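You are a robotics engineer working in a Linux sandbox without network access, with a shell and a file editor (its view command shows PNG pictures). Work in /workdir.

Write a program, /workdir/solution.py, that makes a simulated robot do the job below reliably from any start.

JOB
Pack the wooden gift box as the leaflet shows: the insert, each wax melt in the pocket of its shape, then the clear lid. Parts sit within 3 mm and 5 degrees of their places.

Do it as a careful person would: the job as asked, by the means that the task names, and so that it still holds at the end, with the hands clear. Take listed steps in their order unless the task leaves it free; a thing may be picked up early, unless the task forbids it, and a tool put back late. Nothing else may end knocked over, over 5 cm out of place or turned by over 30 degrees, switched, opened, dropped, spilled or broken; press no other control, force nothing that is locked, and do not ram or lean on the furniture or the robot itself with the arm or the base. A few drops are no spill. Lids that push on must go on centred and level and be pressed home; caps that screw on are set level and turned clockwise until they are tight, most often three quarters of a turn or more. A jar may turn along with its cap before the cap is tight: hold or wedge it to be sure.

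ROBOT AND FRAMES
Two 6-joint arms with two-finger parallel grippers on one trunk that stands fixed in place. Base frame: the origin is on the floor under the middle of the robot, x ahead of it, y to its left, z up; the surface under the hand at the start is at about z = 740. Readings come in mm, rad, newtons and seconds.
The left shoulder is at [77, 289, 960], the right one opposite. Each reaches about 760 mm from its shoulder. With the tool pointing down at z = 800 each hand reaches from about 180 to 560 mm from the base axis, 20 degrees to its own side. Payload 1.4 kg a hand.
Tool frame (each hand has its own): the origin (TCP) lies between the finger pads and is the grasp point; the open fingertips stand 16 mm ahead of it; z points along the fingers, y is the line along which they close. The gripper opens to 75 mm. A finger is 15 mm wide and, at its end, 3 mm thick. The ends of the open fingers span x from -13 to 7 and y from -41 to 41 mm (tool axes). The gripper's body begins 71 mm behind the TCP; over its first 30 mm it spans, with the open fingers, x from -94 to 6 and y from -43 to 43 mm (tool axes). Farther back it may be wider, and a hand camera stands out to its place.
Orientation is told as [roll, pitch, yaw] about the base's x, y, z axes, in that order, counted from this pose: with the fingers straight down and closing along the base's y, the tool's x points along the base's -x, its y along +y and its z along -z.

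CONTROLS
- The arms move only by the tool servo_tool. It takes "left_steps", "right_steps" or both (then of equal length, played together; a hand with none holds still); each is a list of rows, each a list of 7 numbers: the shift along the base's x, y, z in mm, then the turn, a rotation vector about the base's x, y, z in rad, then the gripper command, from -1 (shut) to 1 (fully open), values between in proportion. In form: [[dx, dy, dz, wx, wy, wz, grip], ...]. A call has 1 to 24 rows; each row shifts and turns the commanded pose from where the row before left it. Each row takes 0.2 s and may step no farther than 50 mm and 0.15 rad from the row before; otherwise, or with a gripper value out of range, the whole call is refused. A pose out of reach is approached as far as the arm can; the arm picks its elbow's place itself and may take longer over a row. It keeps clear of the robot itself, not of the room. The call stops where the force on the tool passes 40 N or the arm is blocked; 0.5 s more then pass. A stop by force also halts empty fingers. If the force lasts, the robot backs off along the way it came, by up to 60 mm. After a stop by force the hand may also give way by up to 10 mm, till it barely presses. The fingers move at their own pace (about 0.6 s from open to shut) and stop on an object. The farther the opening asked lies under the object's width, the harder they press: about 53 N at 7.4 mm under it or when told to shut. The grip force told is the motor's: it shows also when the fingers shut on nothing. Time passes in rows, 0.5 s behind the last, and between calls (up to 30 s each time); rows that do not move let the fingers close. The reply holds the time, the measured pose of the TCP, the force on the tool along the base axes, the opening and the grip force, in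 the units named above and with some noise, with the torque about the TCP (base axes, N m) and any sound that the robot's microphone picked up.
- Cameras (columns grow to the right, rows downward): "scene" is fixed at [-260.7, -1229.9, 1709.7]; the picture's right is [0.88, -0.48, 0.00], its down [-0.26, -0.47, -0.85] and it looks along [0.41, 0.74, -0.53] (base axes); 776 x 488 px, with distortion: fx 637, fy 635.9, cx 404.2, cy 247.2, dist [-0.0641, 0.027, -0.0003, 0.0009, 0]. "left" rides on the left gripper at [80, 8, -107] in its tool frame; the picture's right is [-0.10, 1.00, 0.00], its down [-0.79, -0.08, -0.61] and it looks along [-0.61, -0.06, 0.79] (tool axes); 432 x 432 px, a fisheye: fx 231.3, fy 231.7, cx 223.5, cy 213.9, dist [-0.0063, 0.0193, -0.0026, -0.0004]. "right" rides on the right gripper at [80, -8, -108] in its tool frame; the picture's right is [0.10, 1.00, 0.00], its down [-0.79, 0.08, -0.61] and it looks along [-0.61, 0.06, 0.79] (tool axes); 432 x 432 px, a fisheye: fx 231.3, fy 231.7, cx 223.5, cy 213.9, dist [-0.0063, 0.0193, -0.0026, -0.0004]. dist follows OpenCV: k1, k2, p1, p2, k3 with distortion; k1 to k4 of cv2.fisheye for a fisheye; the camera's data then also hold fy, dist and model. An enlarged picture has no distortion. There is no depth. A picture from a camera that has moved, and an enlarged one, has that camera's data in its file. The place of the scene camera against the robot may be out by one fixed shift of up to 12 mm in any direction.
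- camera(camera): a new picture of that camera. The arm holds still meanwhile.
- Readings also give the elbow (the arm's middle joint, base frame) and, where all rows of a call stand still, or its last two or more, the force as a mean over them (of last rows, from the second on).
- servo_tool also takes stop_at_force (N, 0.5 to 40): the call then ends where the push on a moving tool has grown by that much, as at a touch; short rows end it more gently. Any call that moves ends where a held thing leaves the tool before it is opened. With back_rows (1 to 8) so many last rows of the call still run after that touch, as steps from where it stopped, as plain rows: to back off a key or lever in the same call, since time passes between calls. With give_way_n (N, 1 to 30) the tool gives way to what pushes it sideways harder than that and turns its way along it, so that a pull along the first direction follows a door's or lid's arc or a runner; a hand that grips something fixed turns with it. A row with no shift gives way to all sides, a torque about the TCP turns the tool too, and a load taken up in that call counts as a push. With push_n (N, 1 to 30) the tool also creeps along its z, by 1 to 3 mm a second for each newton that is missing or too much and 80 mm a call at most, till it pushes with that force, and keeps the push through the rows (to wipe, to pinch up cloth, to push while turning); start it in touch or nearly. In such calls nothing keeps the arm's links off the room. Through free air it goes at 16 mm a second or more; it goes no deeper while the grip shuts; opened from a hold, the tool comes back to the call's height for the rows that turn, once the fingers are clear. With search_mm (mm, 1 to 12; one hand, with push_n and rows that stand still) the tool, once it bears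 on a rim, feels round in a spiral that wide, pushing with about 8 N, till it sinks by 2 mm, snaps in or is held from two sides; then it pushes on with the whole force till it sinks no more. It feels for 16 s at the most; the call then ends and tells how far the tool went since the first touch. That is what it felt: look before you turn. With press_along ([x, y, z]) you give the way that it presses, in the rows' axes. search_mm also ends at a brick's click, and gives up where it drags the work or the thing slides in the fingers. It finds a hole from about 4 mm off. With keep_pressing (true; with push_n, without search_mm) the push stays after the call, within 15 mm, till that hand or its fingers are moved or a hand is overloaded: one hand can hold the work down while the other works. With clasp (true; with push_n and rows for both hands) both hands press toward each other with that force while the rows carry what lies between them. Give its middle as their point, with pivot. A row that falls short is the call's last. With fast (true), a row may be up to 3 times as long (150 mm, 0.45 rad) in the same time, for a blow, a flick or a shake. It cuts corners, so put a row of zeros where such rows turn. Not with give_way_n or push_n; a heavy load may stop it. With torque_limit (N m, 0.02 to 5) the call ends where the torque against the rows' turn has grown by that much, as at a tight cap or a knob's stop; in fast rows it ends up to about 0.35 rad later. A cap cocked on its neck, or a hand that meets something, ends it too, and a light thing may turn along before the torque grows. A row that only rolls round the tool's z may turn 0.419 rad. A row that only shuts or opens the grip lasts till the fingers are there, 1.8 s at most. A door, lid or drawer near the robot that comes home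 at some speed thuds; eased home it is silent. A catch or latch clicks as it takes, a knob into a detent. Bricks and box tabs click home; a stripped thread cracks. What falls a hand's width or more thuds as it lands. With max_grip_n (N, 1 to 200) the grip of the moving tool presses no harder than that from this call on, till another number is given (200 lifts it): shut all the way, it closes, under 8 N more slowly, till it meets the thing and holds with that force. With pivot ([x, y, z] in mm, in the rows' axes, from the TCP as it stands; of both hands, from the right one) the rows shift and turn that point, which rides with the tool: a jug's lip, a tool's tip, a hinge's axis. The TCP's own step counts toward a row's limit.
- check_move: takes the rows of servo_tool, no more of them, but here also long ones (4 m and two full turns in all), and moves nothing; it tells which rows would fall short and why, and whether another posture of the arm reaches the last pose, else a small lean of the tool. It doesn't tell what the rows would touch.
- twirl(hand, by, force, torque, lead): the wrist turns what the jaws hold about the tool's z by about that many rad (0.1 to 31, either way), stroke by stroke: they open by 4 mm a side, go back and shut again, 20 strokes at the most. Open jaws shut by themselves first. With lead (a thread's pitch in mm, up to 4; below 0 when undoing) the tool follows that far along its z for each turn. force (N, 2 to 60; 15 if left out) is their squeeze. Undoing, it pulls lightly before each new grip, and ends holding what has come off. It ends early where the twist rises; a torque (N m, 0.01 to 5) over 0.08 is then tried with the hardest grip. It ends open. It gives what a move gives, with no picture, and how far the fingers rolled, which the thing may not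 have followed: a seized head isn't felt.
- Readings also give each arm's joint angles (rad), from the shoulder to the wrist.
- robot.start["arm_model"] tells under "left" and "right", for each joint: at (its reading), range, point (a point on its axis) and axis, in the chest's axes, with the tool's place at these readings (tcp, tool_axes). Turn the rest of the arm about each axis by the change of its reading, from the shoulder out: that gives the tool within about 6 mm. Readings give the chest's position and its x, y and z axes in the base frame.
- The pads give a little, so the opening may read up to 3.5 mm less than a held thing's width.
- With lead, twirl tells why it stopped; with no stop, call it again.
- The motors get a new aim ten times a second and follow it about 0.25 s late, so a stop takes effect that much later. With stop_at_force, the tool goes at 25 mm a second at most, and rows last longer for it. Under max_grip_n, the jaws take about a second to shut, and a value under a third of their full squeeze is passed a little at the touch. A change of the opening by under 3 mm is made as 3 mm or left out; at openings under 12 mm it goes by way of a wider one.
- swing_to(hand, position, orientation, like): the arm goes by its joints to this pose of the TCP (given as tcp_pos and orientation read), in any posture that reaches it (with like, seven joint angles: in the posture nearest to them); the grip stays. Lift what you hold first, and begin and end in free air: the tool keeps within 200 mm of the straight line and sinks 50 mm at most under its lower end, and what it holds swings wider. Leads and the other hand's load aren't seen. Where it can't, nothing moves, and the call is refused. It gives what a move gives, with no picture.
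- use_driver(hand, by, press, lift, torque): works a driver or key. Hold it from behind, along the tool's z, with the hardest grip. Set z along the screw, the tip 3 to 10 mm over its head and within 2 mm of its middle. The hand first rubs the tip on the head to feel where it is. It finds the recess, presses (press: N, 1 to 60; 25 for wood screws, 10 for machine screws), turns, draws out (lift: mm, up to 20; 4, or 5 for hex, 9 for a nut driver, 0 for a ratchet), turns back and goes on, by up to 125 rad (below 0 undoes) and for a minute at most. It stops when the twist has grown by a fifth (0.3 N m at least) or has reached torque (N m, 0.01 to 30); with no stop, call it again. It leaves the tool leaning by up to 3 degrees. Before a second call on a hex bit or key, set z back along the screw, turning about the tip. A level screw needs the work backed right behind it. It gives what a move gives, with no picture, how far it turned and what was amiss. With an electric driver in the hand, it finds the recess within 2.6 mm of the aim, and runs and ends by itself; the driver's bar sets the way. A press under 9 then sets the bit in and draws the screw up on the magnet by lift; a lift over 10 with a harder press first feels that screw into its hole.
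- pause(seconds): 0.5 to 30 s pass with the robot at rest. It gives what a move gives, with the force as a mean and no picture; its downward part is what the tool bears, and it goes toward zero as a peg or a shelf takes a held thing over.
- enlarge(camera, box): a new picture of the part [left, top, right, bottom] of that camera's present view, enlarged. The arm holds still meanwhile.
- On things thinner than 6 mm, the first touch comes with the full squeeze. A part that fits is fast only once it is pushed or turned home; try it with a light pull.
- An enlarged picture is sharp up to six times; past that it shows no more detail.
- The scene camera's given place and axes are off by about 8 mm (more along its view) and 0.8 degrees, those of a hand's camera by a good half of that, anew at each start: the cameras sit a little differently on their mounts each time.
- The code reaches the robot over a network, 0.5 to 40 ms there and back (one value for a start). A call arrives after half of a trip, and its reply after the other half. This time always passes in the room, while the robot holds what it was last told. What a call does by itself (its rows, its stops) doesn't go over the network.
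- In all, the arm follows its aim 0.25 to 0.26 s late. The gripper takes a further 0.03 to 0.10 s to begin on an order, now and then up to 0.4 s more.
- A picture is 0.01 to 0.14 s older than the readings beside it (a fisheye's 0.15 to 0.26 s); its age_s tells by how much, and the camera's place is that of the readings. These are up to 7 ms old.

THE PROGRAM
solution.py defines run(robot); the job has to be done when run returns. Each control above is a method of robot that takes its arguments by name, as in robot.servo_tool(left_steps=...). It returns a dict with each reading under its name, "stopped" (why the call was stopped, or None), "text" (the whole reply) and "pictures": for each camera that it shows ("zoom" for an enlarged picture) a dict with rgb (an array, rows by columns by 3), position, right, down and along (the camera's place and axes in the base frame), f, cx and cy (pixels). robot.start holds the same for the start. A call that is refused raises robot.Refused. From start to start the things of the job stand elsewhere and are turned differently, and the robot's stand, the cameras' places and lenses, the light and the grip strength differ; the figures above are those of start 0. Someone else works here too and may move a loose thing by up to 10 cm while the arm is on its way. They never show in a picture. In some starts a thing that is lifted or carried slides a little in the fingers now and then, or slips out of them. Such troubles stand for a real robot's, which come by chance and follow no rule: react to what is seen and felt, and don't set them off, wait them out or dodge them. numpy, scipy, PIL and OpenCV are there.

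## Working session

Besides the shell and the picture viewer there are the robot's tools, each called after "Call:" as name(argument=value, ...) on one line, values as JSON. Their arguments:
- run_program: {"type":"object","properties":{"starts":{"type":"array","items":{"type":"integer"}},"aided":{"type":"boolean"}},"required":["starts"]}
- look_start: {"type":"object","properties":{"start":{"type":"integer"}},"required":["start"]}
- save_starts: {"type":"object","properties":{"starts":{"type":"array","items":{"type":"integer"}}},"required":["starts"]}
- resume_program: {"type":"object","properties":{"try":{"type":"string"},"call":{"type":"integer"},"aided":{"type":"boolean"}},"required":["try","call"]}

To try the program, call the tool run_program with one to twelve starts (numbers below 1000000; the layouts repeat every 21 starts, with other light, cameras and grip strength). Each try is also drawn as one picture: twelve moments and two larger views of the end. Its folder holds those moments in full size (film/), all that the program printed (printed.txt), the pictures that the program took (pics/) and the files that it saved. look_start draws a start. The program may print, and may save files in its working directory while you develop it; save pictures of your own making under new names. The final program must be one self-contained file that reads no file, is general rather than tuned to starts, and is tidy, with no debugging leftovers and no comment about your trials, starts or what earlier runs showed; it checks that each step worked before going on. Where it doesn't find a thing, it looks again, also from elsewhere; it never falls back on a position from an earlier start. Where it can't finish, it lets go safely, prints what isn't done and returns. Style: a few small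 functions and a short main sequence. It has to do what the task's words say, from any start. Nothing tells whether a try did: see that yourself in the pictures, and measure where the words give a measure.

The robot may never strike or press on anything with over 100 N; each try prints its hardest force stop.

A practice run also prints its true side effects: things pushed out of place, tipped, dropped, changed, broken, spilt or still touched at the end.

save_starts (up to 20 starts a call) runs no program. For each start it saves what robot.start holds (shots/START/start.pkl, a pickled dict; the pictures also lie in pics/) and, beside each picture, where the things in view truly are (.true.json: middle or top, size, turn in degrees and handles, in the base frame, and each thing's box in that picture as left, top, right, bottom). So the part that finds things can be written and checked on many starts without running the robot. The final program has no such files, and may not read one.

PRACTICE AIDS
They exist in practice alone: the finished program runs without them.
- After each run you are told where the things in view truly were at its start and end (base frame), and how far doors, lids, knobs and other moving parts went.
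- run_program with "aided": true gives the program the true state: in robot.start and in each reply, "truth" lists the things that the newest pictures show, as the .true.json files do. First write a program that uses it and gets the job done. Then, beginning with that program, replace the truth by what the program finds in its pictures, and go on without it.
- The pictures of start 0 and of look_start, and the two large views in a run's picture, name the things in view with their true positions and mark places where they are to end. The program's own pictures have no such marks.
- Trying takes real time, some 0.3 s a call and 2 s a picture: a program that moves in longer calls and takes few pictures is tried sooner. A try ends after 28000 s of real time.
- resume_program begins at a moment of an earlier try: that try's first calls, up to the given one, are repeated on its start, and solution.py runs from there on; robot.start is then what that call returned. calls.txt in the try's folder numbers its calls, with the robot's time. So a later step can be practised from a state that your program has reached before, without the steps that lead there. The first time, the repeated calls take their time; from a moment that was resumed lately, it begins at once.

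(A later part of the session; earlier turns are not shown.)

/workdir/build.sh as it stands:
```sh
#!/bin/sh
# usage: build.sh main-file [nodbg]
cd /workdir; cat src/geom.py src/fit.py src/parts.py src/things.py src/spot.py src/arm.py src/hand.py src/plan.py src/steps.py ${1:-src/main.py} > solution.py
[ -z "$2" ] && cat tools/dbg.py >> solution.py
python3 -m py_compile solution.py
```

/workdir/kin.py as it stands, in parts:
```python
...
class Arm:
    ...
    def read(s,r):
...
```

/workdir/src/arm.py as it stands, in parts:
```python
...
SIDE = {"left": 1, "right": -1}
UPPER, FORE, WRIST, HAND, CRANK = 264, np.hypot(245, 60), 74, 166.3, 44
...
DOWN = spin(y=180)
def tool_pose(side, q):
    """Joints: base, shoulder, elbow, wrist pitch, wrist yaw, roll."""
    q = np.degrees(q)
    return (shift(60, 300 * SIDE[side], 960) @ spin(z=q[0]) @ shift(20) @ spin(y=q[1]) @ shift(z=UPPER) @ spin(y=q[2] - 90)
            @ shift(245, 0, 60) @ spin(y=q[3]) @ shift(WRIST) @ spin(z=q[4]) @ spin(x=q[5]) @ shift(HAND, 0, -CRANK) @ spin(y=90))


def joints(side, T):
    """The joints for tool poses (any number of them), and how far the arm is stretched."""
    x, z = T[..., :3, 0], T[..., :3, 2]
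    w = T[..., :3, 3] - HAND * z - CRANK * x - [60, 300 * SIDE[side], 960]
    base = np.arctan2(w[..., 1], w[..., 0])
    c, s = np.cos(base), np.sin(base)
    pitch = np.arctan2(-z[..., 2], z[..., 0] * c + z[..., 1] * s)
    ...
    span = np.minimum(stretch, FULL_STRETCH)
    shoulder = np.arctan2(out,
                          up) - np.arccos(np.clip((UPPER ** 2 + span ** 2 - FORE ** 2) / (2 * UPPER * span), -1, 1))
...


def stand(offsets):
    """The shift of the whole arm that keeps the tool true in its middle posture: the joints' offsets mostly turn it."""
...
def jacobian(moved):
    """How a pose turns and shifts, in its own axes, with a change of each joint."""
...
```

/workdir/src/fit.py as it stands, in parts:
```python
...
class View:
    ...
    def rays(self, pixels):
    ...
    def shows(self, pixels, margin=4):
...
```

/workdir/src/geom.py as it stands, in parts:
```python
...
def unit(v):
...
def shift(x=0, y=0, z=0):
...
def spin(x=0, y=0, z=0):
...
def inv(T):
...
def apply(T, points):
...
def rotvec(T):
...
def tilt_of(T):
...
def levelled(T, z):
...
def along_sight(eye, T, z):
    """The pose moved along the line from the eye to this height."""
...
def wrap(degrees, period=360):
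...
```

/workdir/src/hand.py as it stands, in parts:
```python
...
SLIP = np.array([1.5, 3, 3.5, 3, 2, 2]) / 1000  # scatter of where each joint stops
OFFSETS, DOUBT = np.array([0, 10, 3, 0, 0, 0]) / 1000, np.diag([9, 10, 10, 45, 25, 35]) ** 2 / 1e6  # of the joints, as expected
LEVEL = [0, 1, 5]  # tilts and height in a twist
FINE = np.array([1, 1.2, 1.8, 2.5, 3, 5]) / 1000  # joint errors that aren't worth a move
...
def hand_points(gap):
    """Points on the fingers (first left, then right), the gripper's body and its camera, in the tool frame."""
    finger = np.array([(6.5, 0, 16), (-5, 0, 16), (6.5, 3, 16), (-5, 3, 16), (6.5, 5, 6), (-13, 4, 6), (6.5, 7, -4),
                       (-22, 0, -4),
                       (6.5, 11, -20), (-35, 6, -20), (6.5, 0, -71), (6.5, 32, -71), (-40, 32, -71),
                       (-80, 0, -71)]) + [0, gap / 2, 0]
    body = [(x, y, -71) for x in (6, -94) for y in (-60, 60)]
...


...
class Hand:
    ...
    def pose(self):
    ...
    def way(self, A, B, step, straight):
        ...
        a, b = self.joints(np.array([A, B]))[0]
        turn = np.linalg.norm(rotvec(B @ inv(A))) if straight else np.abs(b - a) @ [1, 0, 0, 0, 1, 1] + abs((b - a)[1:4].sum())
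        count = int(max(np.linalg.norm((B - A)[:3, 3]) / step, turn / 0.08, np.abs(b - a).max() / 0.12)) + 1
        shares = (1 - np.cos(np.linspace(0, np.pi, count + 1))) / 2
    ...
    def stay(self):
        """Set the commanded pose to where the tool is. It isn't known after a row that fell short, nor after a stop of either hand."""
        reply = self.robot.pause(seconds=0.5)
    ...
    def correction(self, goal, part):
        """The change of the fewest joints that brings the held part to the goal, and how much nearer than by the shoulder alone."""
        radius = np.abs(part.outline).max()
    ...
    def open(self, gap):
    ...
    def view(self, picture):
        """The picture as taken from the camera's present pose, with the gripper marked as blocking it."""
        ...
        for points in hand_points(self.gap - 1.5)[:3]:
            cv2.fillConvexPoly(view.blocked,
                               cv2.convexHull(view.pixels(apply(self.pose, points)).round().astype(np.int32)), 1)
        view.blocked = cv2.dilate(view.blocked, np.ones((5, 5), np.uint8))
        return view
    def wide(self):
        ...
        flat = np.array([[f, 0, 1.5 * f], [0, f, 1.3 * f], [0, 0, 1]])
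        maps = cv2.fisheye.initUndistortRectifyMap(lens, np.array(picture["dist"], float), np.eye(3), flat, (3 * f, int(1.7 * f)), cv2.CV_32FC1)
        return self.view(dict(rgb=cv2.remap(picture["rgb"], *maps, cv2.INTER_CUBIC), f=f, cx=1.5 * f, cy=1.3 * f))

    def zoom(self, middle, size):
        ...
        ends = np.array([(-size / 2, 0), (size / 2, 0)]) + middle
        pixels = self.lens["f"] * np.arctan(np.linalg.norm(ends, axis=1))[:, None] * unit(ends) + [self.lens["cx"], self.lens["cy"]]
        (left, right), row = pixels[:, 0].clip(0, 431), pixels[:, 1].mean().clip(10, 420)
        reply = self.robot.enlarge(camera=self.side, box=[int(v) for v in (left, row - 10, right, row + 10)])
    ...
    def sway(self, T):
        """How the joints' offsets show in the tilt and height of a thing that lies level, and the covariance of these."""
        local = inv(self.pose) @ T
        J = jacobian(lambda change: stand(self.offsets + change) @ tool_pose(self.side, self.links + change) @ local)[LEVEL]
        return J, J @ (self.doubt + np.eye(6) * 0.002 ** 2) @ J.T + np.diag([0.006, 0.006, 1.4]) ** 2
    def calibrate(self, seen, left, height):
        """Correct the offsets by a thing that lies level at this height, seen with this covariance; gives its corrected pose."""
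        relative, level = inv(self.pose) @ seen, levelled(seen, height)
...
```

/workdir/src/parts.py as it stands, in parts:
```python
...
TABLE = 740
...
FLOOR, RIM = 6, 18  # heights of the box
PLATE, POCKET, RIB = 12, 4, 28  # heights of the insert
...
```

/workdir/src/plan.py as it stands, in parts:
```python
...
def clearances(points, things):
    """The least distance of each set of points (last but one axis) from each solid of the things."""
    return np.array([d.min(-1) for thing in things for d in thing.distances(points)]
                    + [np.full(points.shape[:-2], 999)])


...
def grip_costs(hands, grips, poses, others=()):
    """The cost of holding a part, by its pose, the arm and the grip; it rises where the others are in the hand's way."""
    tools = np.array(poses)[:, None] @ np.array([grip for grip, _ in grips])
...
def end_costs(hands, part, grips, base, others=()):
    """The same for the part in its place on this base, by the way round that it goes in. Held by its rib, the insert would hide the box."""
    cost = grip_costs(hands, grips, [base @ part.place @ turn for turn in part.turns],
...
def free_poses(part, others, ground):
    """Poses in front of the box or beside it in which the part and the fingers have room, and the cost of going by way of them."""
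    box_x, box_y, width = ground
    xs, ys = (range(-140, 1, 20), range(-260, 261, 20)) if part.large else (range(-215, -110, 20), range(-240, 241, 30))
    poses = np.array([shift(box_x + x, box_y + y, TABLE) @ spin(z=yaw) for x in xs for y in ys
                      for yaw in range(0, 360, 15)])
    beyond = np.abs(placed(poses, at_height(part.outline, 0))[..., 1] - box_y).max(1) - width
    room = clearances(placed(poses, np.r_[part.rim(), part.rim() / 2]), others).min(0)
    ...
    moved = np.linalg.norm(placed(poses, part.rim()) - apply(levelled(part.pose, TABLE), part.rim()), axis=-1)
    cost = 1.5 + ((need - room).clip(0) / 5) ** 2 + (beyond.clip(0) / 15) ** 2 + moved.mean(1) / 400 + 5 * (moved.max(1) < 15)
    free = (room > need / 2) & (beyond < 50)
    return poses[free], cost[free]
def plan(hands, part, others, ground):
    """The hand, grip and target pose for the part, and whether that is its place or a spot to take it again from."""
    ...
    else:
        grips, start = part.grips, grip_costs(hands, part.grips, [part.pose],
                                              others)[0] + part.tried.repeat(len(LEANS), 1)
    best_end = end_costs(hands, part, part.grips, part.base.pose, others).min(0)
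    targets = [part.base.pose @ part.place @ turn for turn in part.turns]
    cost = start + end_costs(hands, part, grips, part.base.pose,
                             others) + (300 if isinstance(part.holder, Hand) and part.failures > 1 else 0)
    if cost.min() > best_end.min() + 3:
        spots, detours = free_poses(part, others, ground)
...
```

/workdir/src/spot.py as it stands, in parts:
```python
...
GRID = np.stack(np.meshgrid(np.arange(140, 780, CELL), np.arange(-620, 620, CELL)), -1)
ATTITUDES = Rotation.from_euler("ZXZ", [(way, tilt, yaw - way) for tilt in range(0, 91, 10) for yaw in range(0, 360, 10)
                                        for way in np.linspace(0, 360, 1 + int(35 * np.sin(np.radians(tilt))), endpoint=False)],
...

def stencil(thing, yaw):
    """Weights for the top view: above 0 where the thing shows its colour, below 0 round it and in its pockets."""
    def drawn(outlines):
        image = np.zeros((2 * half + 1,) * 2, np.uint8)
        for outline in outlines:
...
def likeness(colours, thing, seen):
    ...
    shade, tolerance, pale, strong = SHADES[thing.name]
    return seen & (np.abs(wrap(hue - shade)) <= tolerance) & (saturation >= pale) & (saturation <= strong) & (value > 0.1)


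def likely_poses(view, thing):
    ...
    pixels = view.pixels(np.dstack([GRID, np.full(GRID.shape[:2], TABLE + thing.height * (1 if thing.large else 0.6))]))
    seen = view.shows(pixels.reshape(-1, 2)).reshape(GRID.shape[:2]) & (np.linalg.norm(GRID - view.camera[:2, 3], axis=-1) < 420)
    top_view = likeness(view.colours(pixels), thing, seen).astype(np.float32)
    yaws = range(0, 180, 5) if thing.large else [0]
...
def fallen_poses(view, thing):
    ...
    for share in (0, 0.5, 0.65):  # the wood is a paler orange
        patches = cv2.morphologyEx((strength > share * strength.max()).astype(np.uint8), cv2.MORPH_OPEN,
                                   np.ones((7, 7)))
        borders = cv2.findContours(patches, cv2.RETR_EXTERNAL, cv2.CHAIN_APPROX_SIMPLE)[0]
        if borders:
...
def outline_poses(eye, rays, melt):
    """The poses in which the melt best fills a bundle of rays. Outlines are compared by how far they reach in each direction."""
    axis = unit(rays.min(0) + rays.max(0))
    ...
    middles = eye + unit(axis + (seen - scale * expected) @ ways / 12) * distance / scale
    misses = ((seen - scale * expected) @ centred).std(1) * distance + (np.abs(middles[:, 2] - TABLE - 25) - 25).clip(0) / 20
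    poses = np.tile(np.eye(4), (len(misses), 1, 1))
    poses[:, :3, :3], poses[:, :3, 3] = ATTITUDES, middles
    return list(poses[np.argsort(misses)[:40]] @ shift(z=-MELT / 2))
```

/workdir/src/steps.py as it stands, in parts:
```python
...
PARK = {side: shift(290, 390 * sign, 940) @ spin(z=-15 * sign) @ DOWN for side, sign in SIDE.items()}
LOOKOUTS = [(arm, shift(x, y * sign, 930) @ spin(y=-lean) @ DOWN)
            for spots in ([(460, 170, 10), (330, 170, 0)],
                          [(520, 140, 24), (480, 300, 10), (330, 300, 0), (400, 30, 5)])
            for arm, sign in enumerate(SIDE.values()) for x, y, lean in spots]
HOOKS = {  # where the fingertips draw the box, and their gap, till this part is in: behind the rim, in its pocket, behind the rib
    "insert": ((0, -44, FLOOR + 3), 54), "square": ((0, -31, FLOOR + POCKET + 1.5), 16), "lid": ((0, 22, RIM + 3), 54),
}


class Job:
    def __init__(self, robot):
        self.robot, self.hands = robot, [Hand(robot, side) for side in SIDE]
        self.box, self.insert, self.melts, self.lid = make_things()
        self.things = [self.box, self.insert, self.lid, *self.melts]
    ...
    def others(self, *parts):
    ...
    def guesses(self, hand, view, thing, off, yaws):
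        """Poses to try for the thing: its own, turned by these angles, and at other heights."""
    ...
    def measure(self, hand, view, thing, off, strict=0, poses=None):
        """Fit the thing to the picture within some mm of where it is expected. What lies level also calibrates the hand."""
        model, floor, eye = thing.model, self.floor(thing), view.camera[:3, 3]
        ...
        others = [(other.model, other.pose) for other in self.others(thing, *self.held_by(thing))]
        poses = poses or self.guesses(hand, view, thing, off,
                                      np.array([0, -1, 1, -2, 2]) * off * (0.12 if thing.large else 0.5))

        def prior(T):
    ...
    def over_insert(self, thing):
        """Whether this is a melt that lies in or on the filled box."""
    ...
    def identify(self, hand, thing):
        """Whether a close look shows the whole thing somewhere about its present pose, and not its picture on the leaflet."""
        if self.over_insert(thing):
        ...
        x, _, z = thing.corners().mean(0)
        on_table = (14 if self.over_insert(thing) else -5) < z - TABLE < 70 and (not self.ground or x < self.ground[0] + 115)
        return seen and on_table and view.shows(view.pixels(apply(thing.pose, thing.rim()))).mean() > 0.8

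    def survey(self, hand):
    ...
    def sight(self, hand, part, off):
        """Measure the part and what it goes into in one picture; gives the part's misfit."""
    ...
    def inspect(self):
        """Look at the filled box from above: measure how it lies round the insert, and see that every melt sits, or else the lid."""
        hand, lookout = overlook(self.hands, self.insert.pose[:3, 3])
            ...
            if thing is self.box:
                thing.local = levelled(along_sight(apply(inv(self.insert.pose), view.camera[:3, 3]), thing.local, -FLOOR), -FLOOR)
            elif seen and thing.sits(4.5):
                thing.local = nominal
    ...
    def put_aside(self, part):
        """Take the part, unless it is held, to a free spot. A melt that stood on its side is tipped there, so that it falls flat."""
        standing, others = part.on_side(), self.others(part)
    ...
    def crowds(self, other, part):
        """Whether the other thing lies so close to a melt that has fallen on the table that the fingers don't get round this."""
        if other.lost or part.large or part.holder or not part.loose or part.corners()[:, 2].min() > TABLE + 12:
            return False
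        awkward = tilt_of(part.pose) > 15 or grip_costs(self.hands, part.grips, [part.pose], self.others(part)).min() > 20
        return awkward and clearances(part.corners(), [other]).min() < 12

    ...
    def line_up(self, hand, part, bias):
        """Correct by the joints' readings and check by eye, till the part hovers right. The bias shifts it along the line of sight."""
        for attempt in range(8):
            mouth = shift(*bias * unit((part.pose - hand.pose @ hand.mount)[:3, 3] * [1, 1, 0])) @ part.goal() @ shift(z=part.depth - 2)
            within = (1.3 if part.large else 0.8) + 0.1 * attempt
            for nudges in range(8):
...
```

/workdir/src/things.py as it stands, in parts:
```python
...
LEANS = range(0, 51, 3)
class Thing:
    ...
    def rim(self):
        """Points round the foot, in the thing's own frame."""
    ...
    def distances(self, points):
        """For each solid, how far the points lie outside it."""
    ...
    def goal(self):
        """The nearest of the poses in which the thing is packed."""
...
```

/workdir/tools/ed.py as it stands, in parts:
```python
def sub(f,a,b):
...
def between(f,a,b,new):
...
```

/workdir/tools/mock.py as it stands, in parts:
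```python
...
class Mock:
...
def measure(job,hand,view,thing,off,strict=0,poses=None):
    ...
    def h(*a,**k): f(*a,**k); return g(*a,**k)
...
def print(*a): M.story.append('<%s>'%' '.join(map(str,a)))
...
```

```bash
cd /workdir && PYTHONPATH=tools python3 - <<'E'
from ed import *
f='src/spot.py'
between(f,'ATTITUDES =','\n\n\ndef stencil','''ATTITUDES = Rotation.from_euler("ZXZ", degrees=True, angles=[
    (way, tilt, yaw - way) for tilt in range(0, 91, 10) for yaw in range(0, 360, 10)
    for way in np.linspace(0, 360, 1 + int(35 * np.sin(np.radians(tilt))), endpoint=False)
]).as_matrix()''')
sub(f,'''    return seen & (np.abs(wrap(hue - shade)) <= tolerance) & (saturation >= pale) & (saturation <= strong) & (value > 0.1)
''','''    tinted = (saturation >= pale) & (saturation <= strong) & (value > 0.1)
    return seen & tinted & (np.abs(wrap(hue - shade)) <= tolerance)
''')
sub(f,'''    seen = view.shows(pixels.reshape(-1, 2)).reshape(GRID.shape[:2]) & (np.linalg.norm(GRID - view.camera[:2, 3], axis=-1) < 420)
''','''    near = np.linalg.norm(GRID - view.camera[:2, 3], axis=-1) < 420
    seen = view.shows(pixels.reshape(-1, 2)).reshape(GRID.shape[:2]) & near
''')
sub(f,'''        patches = cv2.morphologyEx((strength > share * strength.max()).astype(np.uint8), cv2.MORPH_OPEN,
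                                   np.ones((7, 7)))
''','''        strong = (strength > share * strength.max()).astype(np.uint8)
        patches = cv2.morphologyEx(strong, cv2.MORPH_OPEN, np.ones((7, 7)))
''')
sub(f,'''"""The poses in which the melt best fills a bundle of rays. Outlines are compared by how far they reach in each direction."""''',
'''"""The poses in which the melt best fills a bundle of rays, by how far both outlines reach in each direction."""''')
sub(f,'''    misses = ((seen - scale * expected) @ centred).std(1) * distance + (np.abs(middles[:, 2] - TABLE - 25) - 25).clip(0) / 20
''','''    misses = ((seen - scale * expected) @ centred).std(1) * distance
    misses += (np.abs(middles[:, 2] - TABLE - 25) - 25).clip(0) / 20
''')
f='src/arm.py'
between(f,'    return (shift(60, 300','\n\n\ndef joints','''    shoulder = shift(60, 300 * SIDE[side], 960) @ spin(z=q[0]) @ shift(20) @ spin(y=q[1])
    wrist = shoulder @ shift(z=UPPER) @ spin(y=q[2] - 90) @ shift(245, 0, 60) @ spin(y=q[3])
    return wrist @ shift(WRIST) @ spin(z=q[4]) @ spin(x=q[5]) @ shift(HAND, 0, -CRANK) @ spin(y=90)''')
between(f,'    shoulder = np.arctan2(out,','    elbow =','''    bend = np.arccos(np.clip((UPPER ** 2 + span ** 2 - FORE ** 2) / (2 * UPPER * span), -1, 1))
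    shoulder = np.arctan2(out, up) - bend
''')
f='src/hand.py'
sub(f,'''

STOPS =''','''

# ---------------------------------------------------------------- moving a hand and looking with it

STOPS =''')
sub(f,'''OFFSETS, DOUBT = np.array([0, 10, 3, 0, 0, 0]) / 1000, np.diag([9, 10, 10, 45, 25, 35]) ** 2 / 1e6  # of the joints, as expected
''','''OFFSETS = np.array([0, 10, 3, 0, 0, 0]) / 1000  # expected between motors and links
DOUBT = np.diag([9, 10, 10, 45, 25, 35]) ** 2 / 1e6  # their covariance
''')
between(f,'    finger = np.array([(6.5, 0, 16)','    body =','''    finger = np.array([(6.5, 0, 16), (-5, 0, 16), (6.5, 3, 16), (-5, 3, 16), (6.5, 5, 6), (-13, 4, 6),
                       (6.5, 7, -4), (-22, 0, -4), (6.5, 11, -20), (-35, 6, -20),
                       (6.5, 0, -71), (6.5, 32, -71), (-40, 32, -71), (-80, 0, -71)]) + [0, gap / 2, 0]
''')
sub(f,'''        turn = np.linalg.norm(rotvec(B @ inv(A))) if straight else np.abs(b - a) @ [1, 0, 0, 0, 1, 1] + abs((b - a)[1:4].sum())
''','''        by_joints = np.abs(b - a) @ [1, 0, 0, 0, 1, 1] + abs((b - a)[1:4].sum())
        turn = np.linalg.norm(rotvec(B @ inv(A))) if straight else by_joints
''')
sub(f,'''"""Set the commanded pose to where the tool is. It isn't known after a row that fell short, nor after a stop of either hand."""''',
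'''"""Set the commanded pose to where the tool is: a row that falls short or any stop leaves it unknown."""''')
sub(f,'''"""The change of the fewest joints that brings the held part to the goal, and how much nearer than by the shoulder alone."""''',
'''"""The change of the fewest joints that brings the held part to the goal, and its gain over the shoulder's."""''')
sub(f,'''        maps = cv2.fisheye.initUndistortRectifyMap(lens, np.array(picture["dist"], float), np.eye(3), flat, (3 * f, int(1.7 * f)), cv2.CV_32FC1)
''','''        bulge, size = np.array(picture["dist"], float), (3 * f, int(1.7 * f))
        maps = cv2.fisheye.initUndistortRectifyMap(lens, bulge, np.eye(3), flat, size, cv2.CV_32FC1)
''')
sub(f,'''        pixels = self.lens["f"] * np.arctan(np.linalg.norm(ends, axis=1))[:, None] * unit(ends) + [self.lens["cx"], self.lens["cy"]]
''','''        radii = self.lens["f"] * np.arctan(np.linalg.norm(ends, axis=1))
        pixels = radii[:, None] * unit(ends) + [self.lens["cx"], self.lens["cy"]]
''')
sub(f,'''            cv2.fillConvexPoly(view.blocked,
                               cv2.convexHull(view.pixels(apply(self.pose, points)).round().astype(np.int32)), 1)
''','''            pixels = view.pixels(apply(self.pose, points)).round().astype(np.int32)
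            cv2.fillConvexPoly(view.blocked, cv2.convexHull(pixels), 1)
''')
sub(f,'''"""How the joints' offsets show in the tilt and height of a thing that lies level, and the covariance of these."""''',
'''"""How the joints' offsets show in the tilt and height of a level thing, and the covariance of these."""''')
sub(f,'''J = jacobian(lambda change: stand(self.offsets + change) @ tool_pose(self.side, self.links + change) @ local)[LEVEL]''',
'''J = jacobian(lambda by: stand(self.offsets + by) @ tool_pose(self.side, self.links + by) @ local)[LEVEL]''')
sub(f,'''"""Correct the offsets by a thing that lies level at this height, seen with this covariance; gives its corrected pose."""''',
'''"""Correct the offsets by a level thing at this height, seen with this covariance; gives its corrected pose."""''')
f='src/plan.py'
sub(f,'''"""The cost of holding a part, by its pose, the arm and the grip; it rises where the others are in the hand's way."""''',
'''"""The cost of holding a part, by its pose, the arm and the grip; it rises where the others are in the way."""''')
sub(f,'''"""The same for the part in its place on this base, by the way round that it goes in. Held by its rib, the insert would hide the box."""''',
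'''"""The same for each way round that the part goes into this base. Held by its rib, the insert would hide the box."""''')
sub(f,'''"""Poses in front of the box or beside it in which the part and the fingers have room, and the cost of going by way of them."""''',
'''"""Poses in front of the box or beside it in which the part and the fingers have room, and their detours' costs."""''')
sub(f,'''    cost = 1.5 + ((need - room).clip(0) / 5) ** 2 + (beyond.clip(0) / 15) ** 2 + moved.mean(1) / 400 + 5 * (moved.max(1) < 15)
''','''    cramped = ((need - room).clip(0) / 5) ** 2 + (beyond.clip(0) / 15) ** 2
    cost = 1.5 + cramped + moved.mean(1) / 400 + 5 * (moved.max(1) < 15)
''')
sub(f,'''    return np.array([d.min(-1) for thing in things for d in thing.distances(points)]
                    + [np.full(points.shape[:-2], 999)])
''','''    least = [d.min(-1) for thing in things for d in thing.distances(points)]
    return np.array([*least, np.full(points.shape[:-2], 999)])
''')
sub(f,'''    poses = np.array([shift(box_x + x, box_y + y, TABLE) @ spin(z=yaw) for x in xs for y in ys
                      for yaw in range(0, 360, 15)])
''','''    poses = np.array([shift(box_x + x, box_y + y, TABLE) @ spin(z=yaw)
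                      for x in xs for y in ys for yaw in range(0, 360, 15)])
''')
between(f,'        grips, start = part.grips, grip_costs(','    best_end','''        grips = part.grips
        start = grip_costs(hands, grips, [part.pose], others)[0] + part.tried.repeat(len(LEANS), 1)
''')
between(f,'    cost = start + end_costs(','    if cost.min() > best_end','''    needs_new_grip = isinstance(part.holder, Hand) and part.failures > 1
    cost = start + end_costs(hands, part, grips, part.base.pose, others) + 300 * needs_new_grip
''')
f='src/steps.py'
between(f,'LOOKOUTS =','\n\n\nclass Job','''LOOKOUTS = [(arm, shift(x, y * sign, 930) @ spin(y=-lean) @ DOWN)
            for spots in ([(460, 170, 10), (330, 170, 0)],
                          [(520, 140, 24), (480, 300, 10), (330, 300, 0), (400, 30, 5)])
            for arm, sign in enumerate(SIDE.values()) for x, y, lean in spots]
HOOKS = {  # where the fingertips draw the box, and their gap, till this part is in
    "insert": ((0, -44, FLOOR + 3), 54),  # behind the rim
    "square": ((0, -31, FLOOR + POCKET + 1.5), 16),  # in its pocket
    "lid": ((0, 22, RIM + 3), 54),  # behind the rib
}''')
sub(f,'''        poses = poses or self.guesses(hand, view, thing, off,
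                                      np.array([0, -1, 1, -2, 2]) * off * (0.12 if thing.large else 0.5))
''','''        yaws = np.array([0, -1, 1, -2, 2]) * off * (0.12 if thing.large else 0.5)
        poses = poses or self.guesses(hand, view, thing, off, yaws)
''')
sub(f,'''"""Fit the thing to the picture within some mm of where it is expected. What lies level also calibrates the hand."""''',
'''"""Fit the thing to the picture within off mm of its pose. What lies level also calibrates the hand."""''')
sub(f,'''"""Whether a close look shows the whole thing somewhere about its present pose, and not its picture on the leaflet."""''',
'''"""Whether a close look shows the whole thing about its present pose, and not its picture on the leaflet."""''')
sub(f,'''        on_table = (14 if self.over_insert(thing) else -5) < z - TABLE < 70 and (not self.ground or x < self.ground[0] + 115)
        return seen and on_table and view.shows(view.pixels(apply(thing.pose, thing.rim()))).mean() > 0.8
''','''        resting = (14 if self.over_insert(thing) else -5) < z - TABLE < 70
        before_leaflet = not self.ground or x < self.ground[0] + 115
        whole = view.shows(view.pixels(apply(thing.pose, thing.rim()))).mean() > 0.8
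        return seen and resting and before_leaflet and whole
''')
sub(f,'''"""Look at the filled box from above: measure how it lies round the insert, and see that every melt sits, or else the lid."""''',
'''"""Look from above: see that the lid sits, or before that every melt, and how the box lies round the insert."""''')
sub(f,'''                thing.local = levelled(along_sight(apply(inv(self.insert.pose), view.camera[:3, 3]), thing.local, -FLOOR), -FLOOR)
''','''                eye = apply(inv(self.insert.pose), view.camera[:3, 3])
                thing.local = levelled(along_sight(eye, thing.local, -FLOOR), -FLOOR)
''')
sub(f,'''"""Take the part, unless it is held, to a free spot. A melt that stood on its side is tipped there, so that it falls flat."""''',
'''"""Bring the part to a free spot. A melt that stood on its side is tipped there, so that it falls flat."""''')
sub(f,'''"""Whether the other thing lies so close to a melt that has fallen on the table that the fingers don't get round this."""''',
'''"""Whether the other thing keeps the fingers from getting round a melt that has fallen on the table."""''')
sub(f,'''        awkward = tilt_of(part.pose) > 15 or grip_costs(self.hands, part.grips, [part.pose], self.others(part)).min() > 20
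        return awkward and''','''        cost = grip_costs(self.hands, part.grips, [part.pose], self.others(part)).min()
        return (tilt_of(part.pose) > 15 or cost > 20) and''')
sub(f,'''"""Correct by the joints' readings and check by eye, till the part hovers right. The bias shifts it along the line of sight."""''',
'''"""Correct by the joints' readings and check by eye, till the part hovers right, or bias mm farther off."""''')
sub(f,'''            mouth = shift(*bias * unit((part.pose - hand.pose @ hand.mount)[:3, 3] * [1, 1, 0])) @ part.goal() @ shift(z=part.depth - 2)
''','''            away = unit((part.pose - hand.pose @ hand.mount)[:3, 3] * [1, 1, 0])
            mouth = shift(*bias * away) @ part.goal() @ shift(z=part.depth - 2)
''')
E
for f in geom fit parts things spot arm hand plan steps main; do awk -v f=$f 'length>120{print f": "length": "$0}' src/$f.py; done; ./build.sh; cat tools/mock.py | head -40
```

```text
"""mock.py [starts] : the program's logic and planning on an ideal robot with ideal sight"""
import sys,json,glob,pickle,re,traceback
exec(''.join(open(f'/workdir/src/{n}.py').read() for n in 'geom fit parts things spot arm hand plan steps main'.split()))
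KEY={'box':'gift box','insert':'insert','lid':'ribboned lid'}
class Mock:
    Refused=KeyError
    def __init__(s,n,rng):
        s.start=pickle.load(open(f'/workdir/shots/{n}/start.pkl','rb')); s.n=0; s.story=[]; s.rng=rng
        T=[t for f in glob.glob(f'/workdir/shots/{n}/pics/*.true.json') for t in (lambda d:d if isinstance(d,list) else d['things'])(json.load(open(f)))]
        b,i,m,l=make_things(); s.things={t.name:t for t in [b,i,*m,l]}
        for name,t in s.things.items():
            e=[e for e in T if KEY.get(name,name+' wax') in e['name']]
            if not e: raise LookupError(name)
            t.pose=shift(*(np.array(e[0]['centre'][:2])+rng.uniform(-8,8,2)*(t is b)),TABLE)@spin(z=e[0]['yaw']+(0 if t.large else rng.uniform(0,360))); t.lost=False
        class H: pass
        s.h={}
        for side in SIDE:
            h=Hand(s,side); k=H(); k.aim=h.aim; k.q=h.motors.copy(); k.gap=75; k.play=0; k.side=side; k.o=OFFSETS+rng.normal(size=6)*np.sqrt(np.diag(DOUBT))*[.5,.5,.5,1,1,.5]; k.stand=stand(k.o); k.pose=k.stand@tool_pose(side,k.q+k.o); s.h[side]=k
    def reply(s):
        r=dict(stopped=None,text=''); s.n+=1
        for side,h in s.h.items():
            q,g=h.q,SIDE[side]; r[side+'_joint angles']=[-g*q[0],q[1],0,q[2],q[3],g*q[4]+np.pi/2,-g*q[5]]; r[side+'_finger_gap']=h.gap
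        return r
    def pause(s,**k): return s.reply()
    def swing_to(s,**k): return s.reply()
    def servo_tool(s,max_grip_n=None,**k):
        (name,rows),=k.items(); h=s.h[name[:-6]]; ins,box=s.things['insert'],s.things['box']
        for r in rows:
            assert np.linalg.norm(r[:3])<=50 and np.linalg.norm(r[3:6])<=.15 and np.isfinite(r).all()
            A=pose(h.aim[:3,3]+r[:3],r[3:6])@pose(turn=rotvec(h.aim)); h.aim=A; q,st=joints(h.side,A)
            if st>516 or (q<LIMITS[0]-.1).any() or (q>LIMITS[1]+.1).any(): s.warn('limit%s'%np.nonzero(np.r_[(q<LIMITS[0]-.13)|(q>LIMITS[1]+.13),st>516])[0])
            q0=h.q; h.q=np.clip(h.q,q-SAG-FRICTION,q-SAG+FRICTION); h.play=np.clip(h.play+h.q-q0,-BACKLASH,BACKLASH); h.pose=h.stand@tool_pose(h.side,h.q-h.play+h.o)
            c=apply(h.pose,[80,0,-107])
            if c[0]<172 and c[2]<866: s.warn('trunk')
            held=[t for t in s.things.values() if t.holder is h]
            pts=apply(h.pose,np.concatenate(hand_points(h.gap)[2:]))
            if pts[:,2].min()<TABLE+3: s.warn('table')
            for t in s.things.values():
                if t not in held and min(d.min() for d in t.distances(pts))<0: s.warn('hit '+t.name)
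        gap=(rows[-1][6]+1)*37.5; held=[t for t in s.things.values() if t.holder is h]
```

```bash
cd /workdir && cat > /tmp/eq.py <<'E'
import numpy as np,pickle,types,sys
names='geom fit parts things spot arm hand plan steps'.split()
def load(d):
    g={}; exec(''.join(open(f'{d}/{n}.py').read() for n in names),g); return g
A,B=load('/tmp/src_pre_tidy'),load('/workdir/src')
rng=np.random.default_rng(0); START=pickle.load(open('/workdir/shots/0/start.pkl','rb'))
for k in ('ATTITUDES','OFFSETS','DOUBT'): assert np.allclose(A[k],B[k])
for _ in range(20):
    q=rng.uniform(-.5,1,6); T=A['tool_pose']('left',q); assert np.allclose(T,B['tool_pose']('left',q)); assert np.allclose(A['joints']('left',T)[0],B['joints']('left',T)[0])
assert np.allclose(A['fingers_model'](30).edges,B['fingers_model'](30).edges)
assert all(np.allclose(a,b) for a,b in zip(A['hand_points'](20),B['hand_points'](20)))
R=pickle.load(open('/workdir/runs/038_start68/rec.pkl','rb')); import cv2
ja,jb=(g['Job'](types.SimpleNamespace(start=START)) for g in (A,B))
for a,b in zip(ja.things,jb.things):
    assert np.allclose(a.model.edges,b.model.edges); P=rng.uniform(300,800,(5,7,3)); assert np.allclose(a.distances(P),b.distances(P))
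n=0
for r in [r for r in R if 'found' in r][:400:13]:
    out=[]
    for g in (A,B):
        job=g['Job'](types.SimpleNamespace(start=START)); h=job.hands[r['side']=='right']
        h.motors,h.play,h.offsets,h.doubt,h.mount,h.gap=r['motors'],r['play'],r['offsets'],r['doubt'],r['mount'],r['gap']; h.stand=g['stand'](h.offsets)
        N={t.name:t for t in job.things}; t=N[r['name']]
        for o,T in r['others']: N[o].local,N[o].lost=T,False
        t.local,t.lost,t.loose=r['prior'],False,r['held']
        v=h.view(dict(r['pic'],rgb=cv2.imdecode(np.frombuffer(r['pic']['png'],np.uint8),1)))
        ok=job.measure(h,v,t,*r['args'][0],**r['args'][1]); lp=list(g['likely_poses'](v,t)); fp=g['fallen_poses'](v,t)
        out.append(np.r_[ok,t.pose.ravel(),np.ravel(lp),np.ravel(fp)])
    assert np.allclose(*out); n+=1
print('same',n)
E
python3 /tmp/eq.py; (timeout 500 python3 tools/mock.py 1 0 5 9 16 | tail -8 | cut -c1-260)
```

```text
same 31
0 193 SSS insR21 staR27 hexR33 heaR45 triR12 squR18 droL27 shove-20 lidL9 v lidR33
5 185 SS shove-40 insR48 staR45 hexL45 heaL42 triR33 squL36 droL30 shove-90 lidL33 shove129 {hit lid}
9 156 SSSS insR18 staR15 hexR21 heaL9 triR3 squR12 droL0 lidL9
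16 197 SS insR0 v insL18 staL33 hexL30 heaL0 v heaL30 triL21 squL18 droL12 shove-30 lidL30 shove29
```

```bash
cd /workdir && ./build.sh && cp -r src /tmp/src_039
```

```text
(no output)
```

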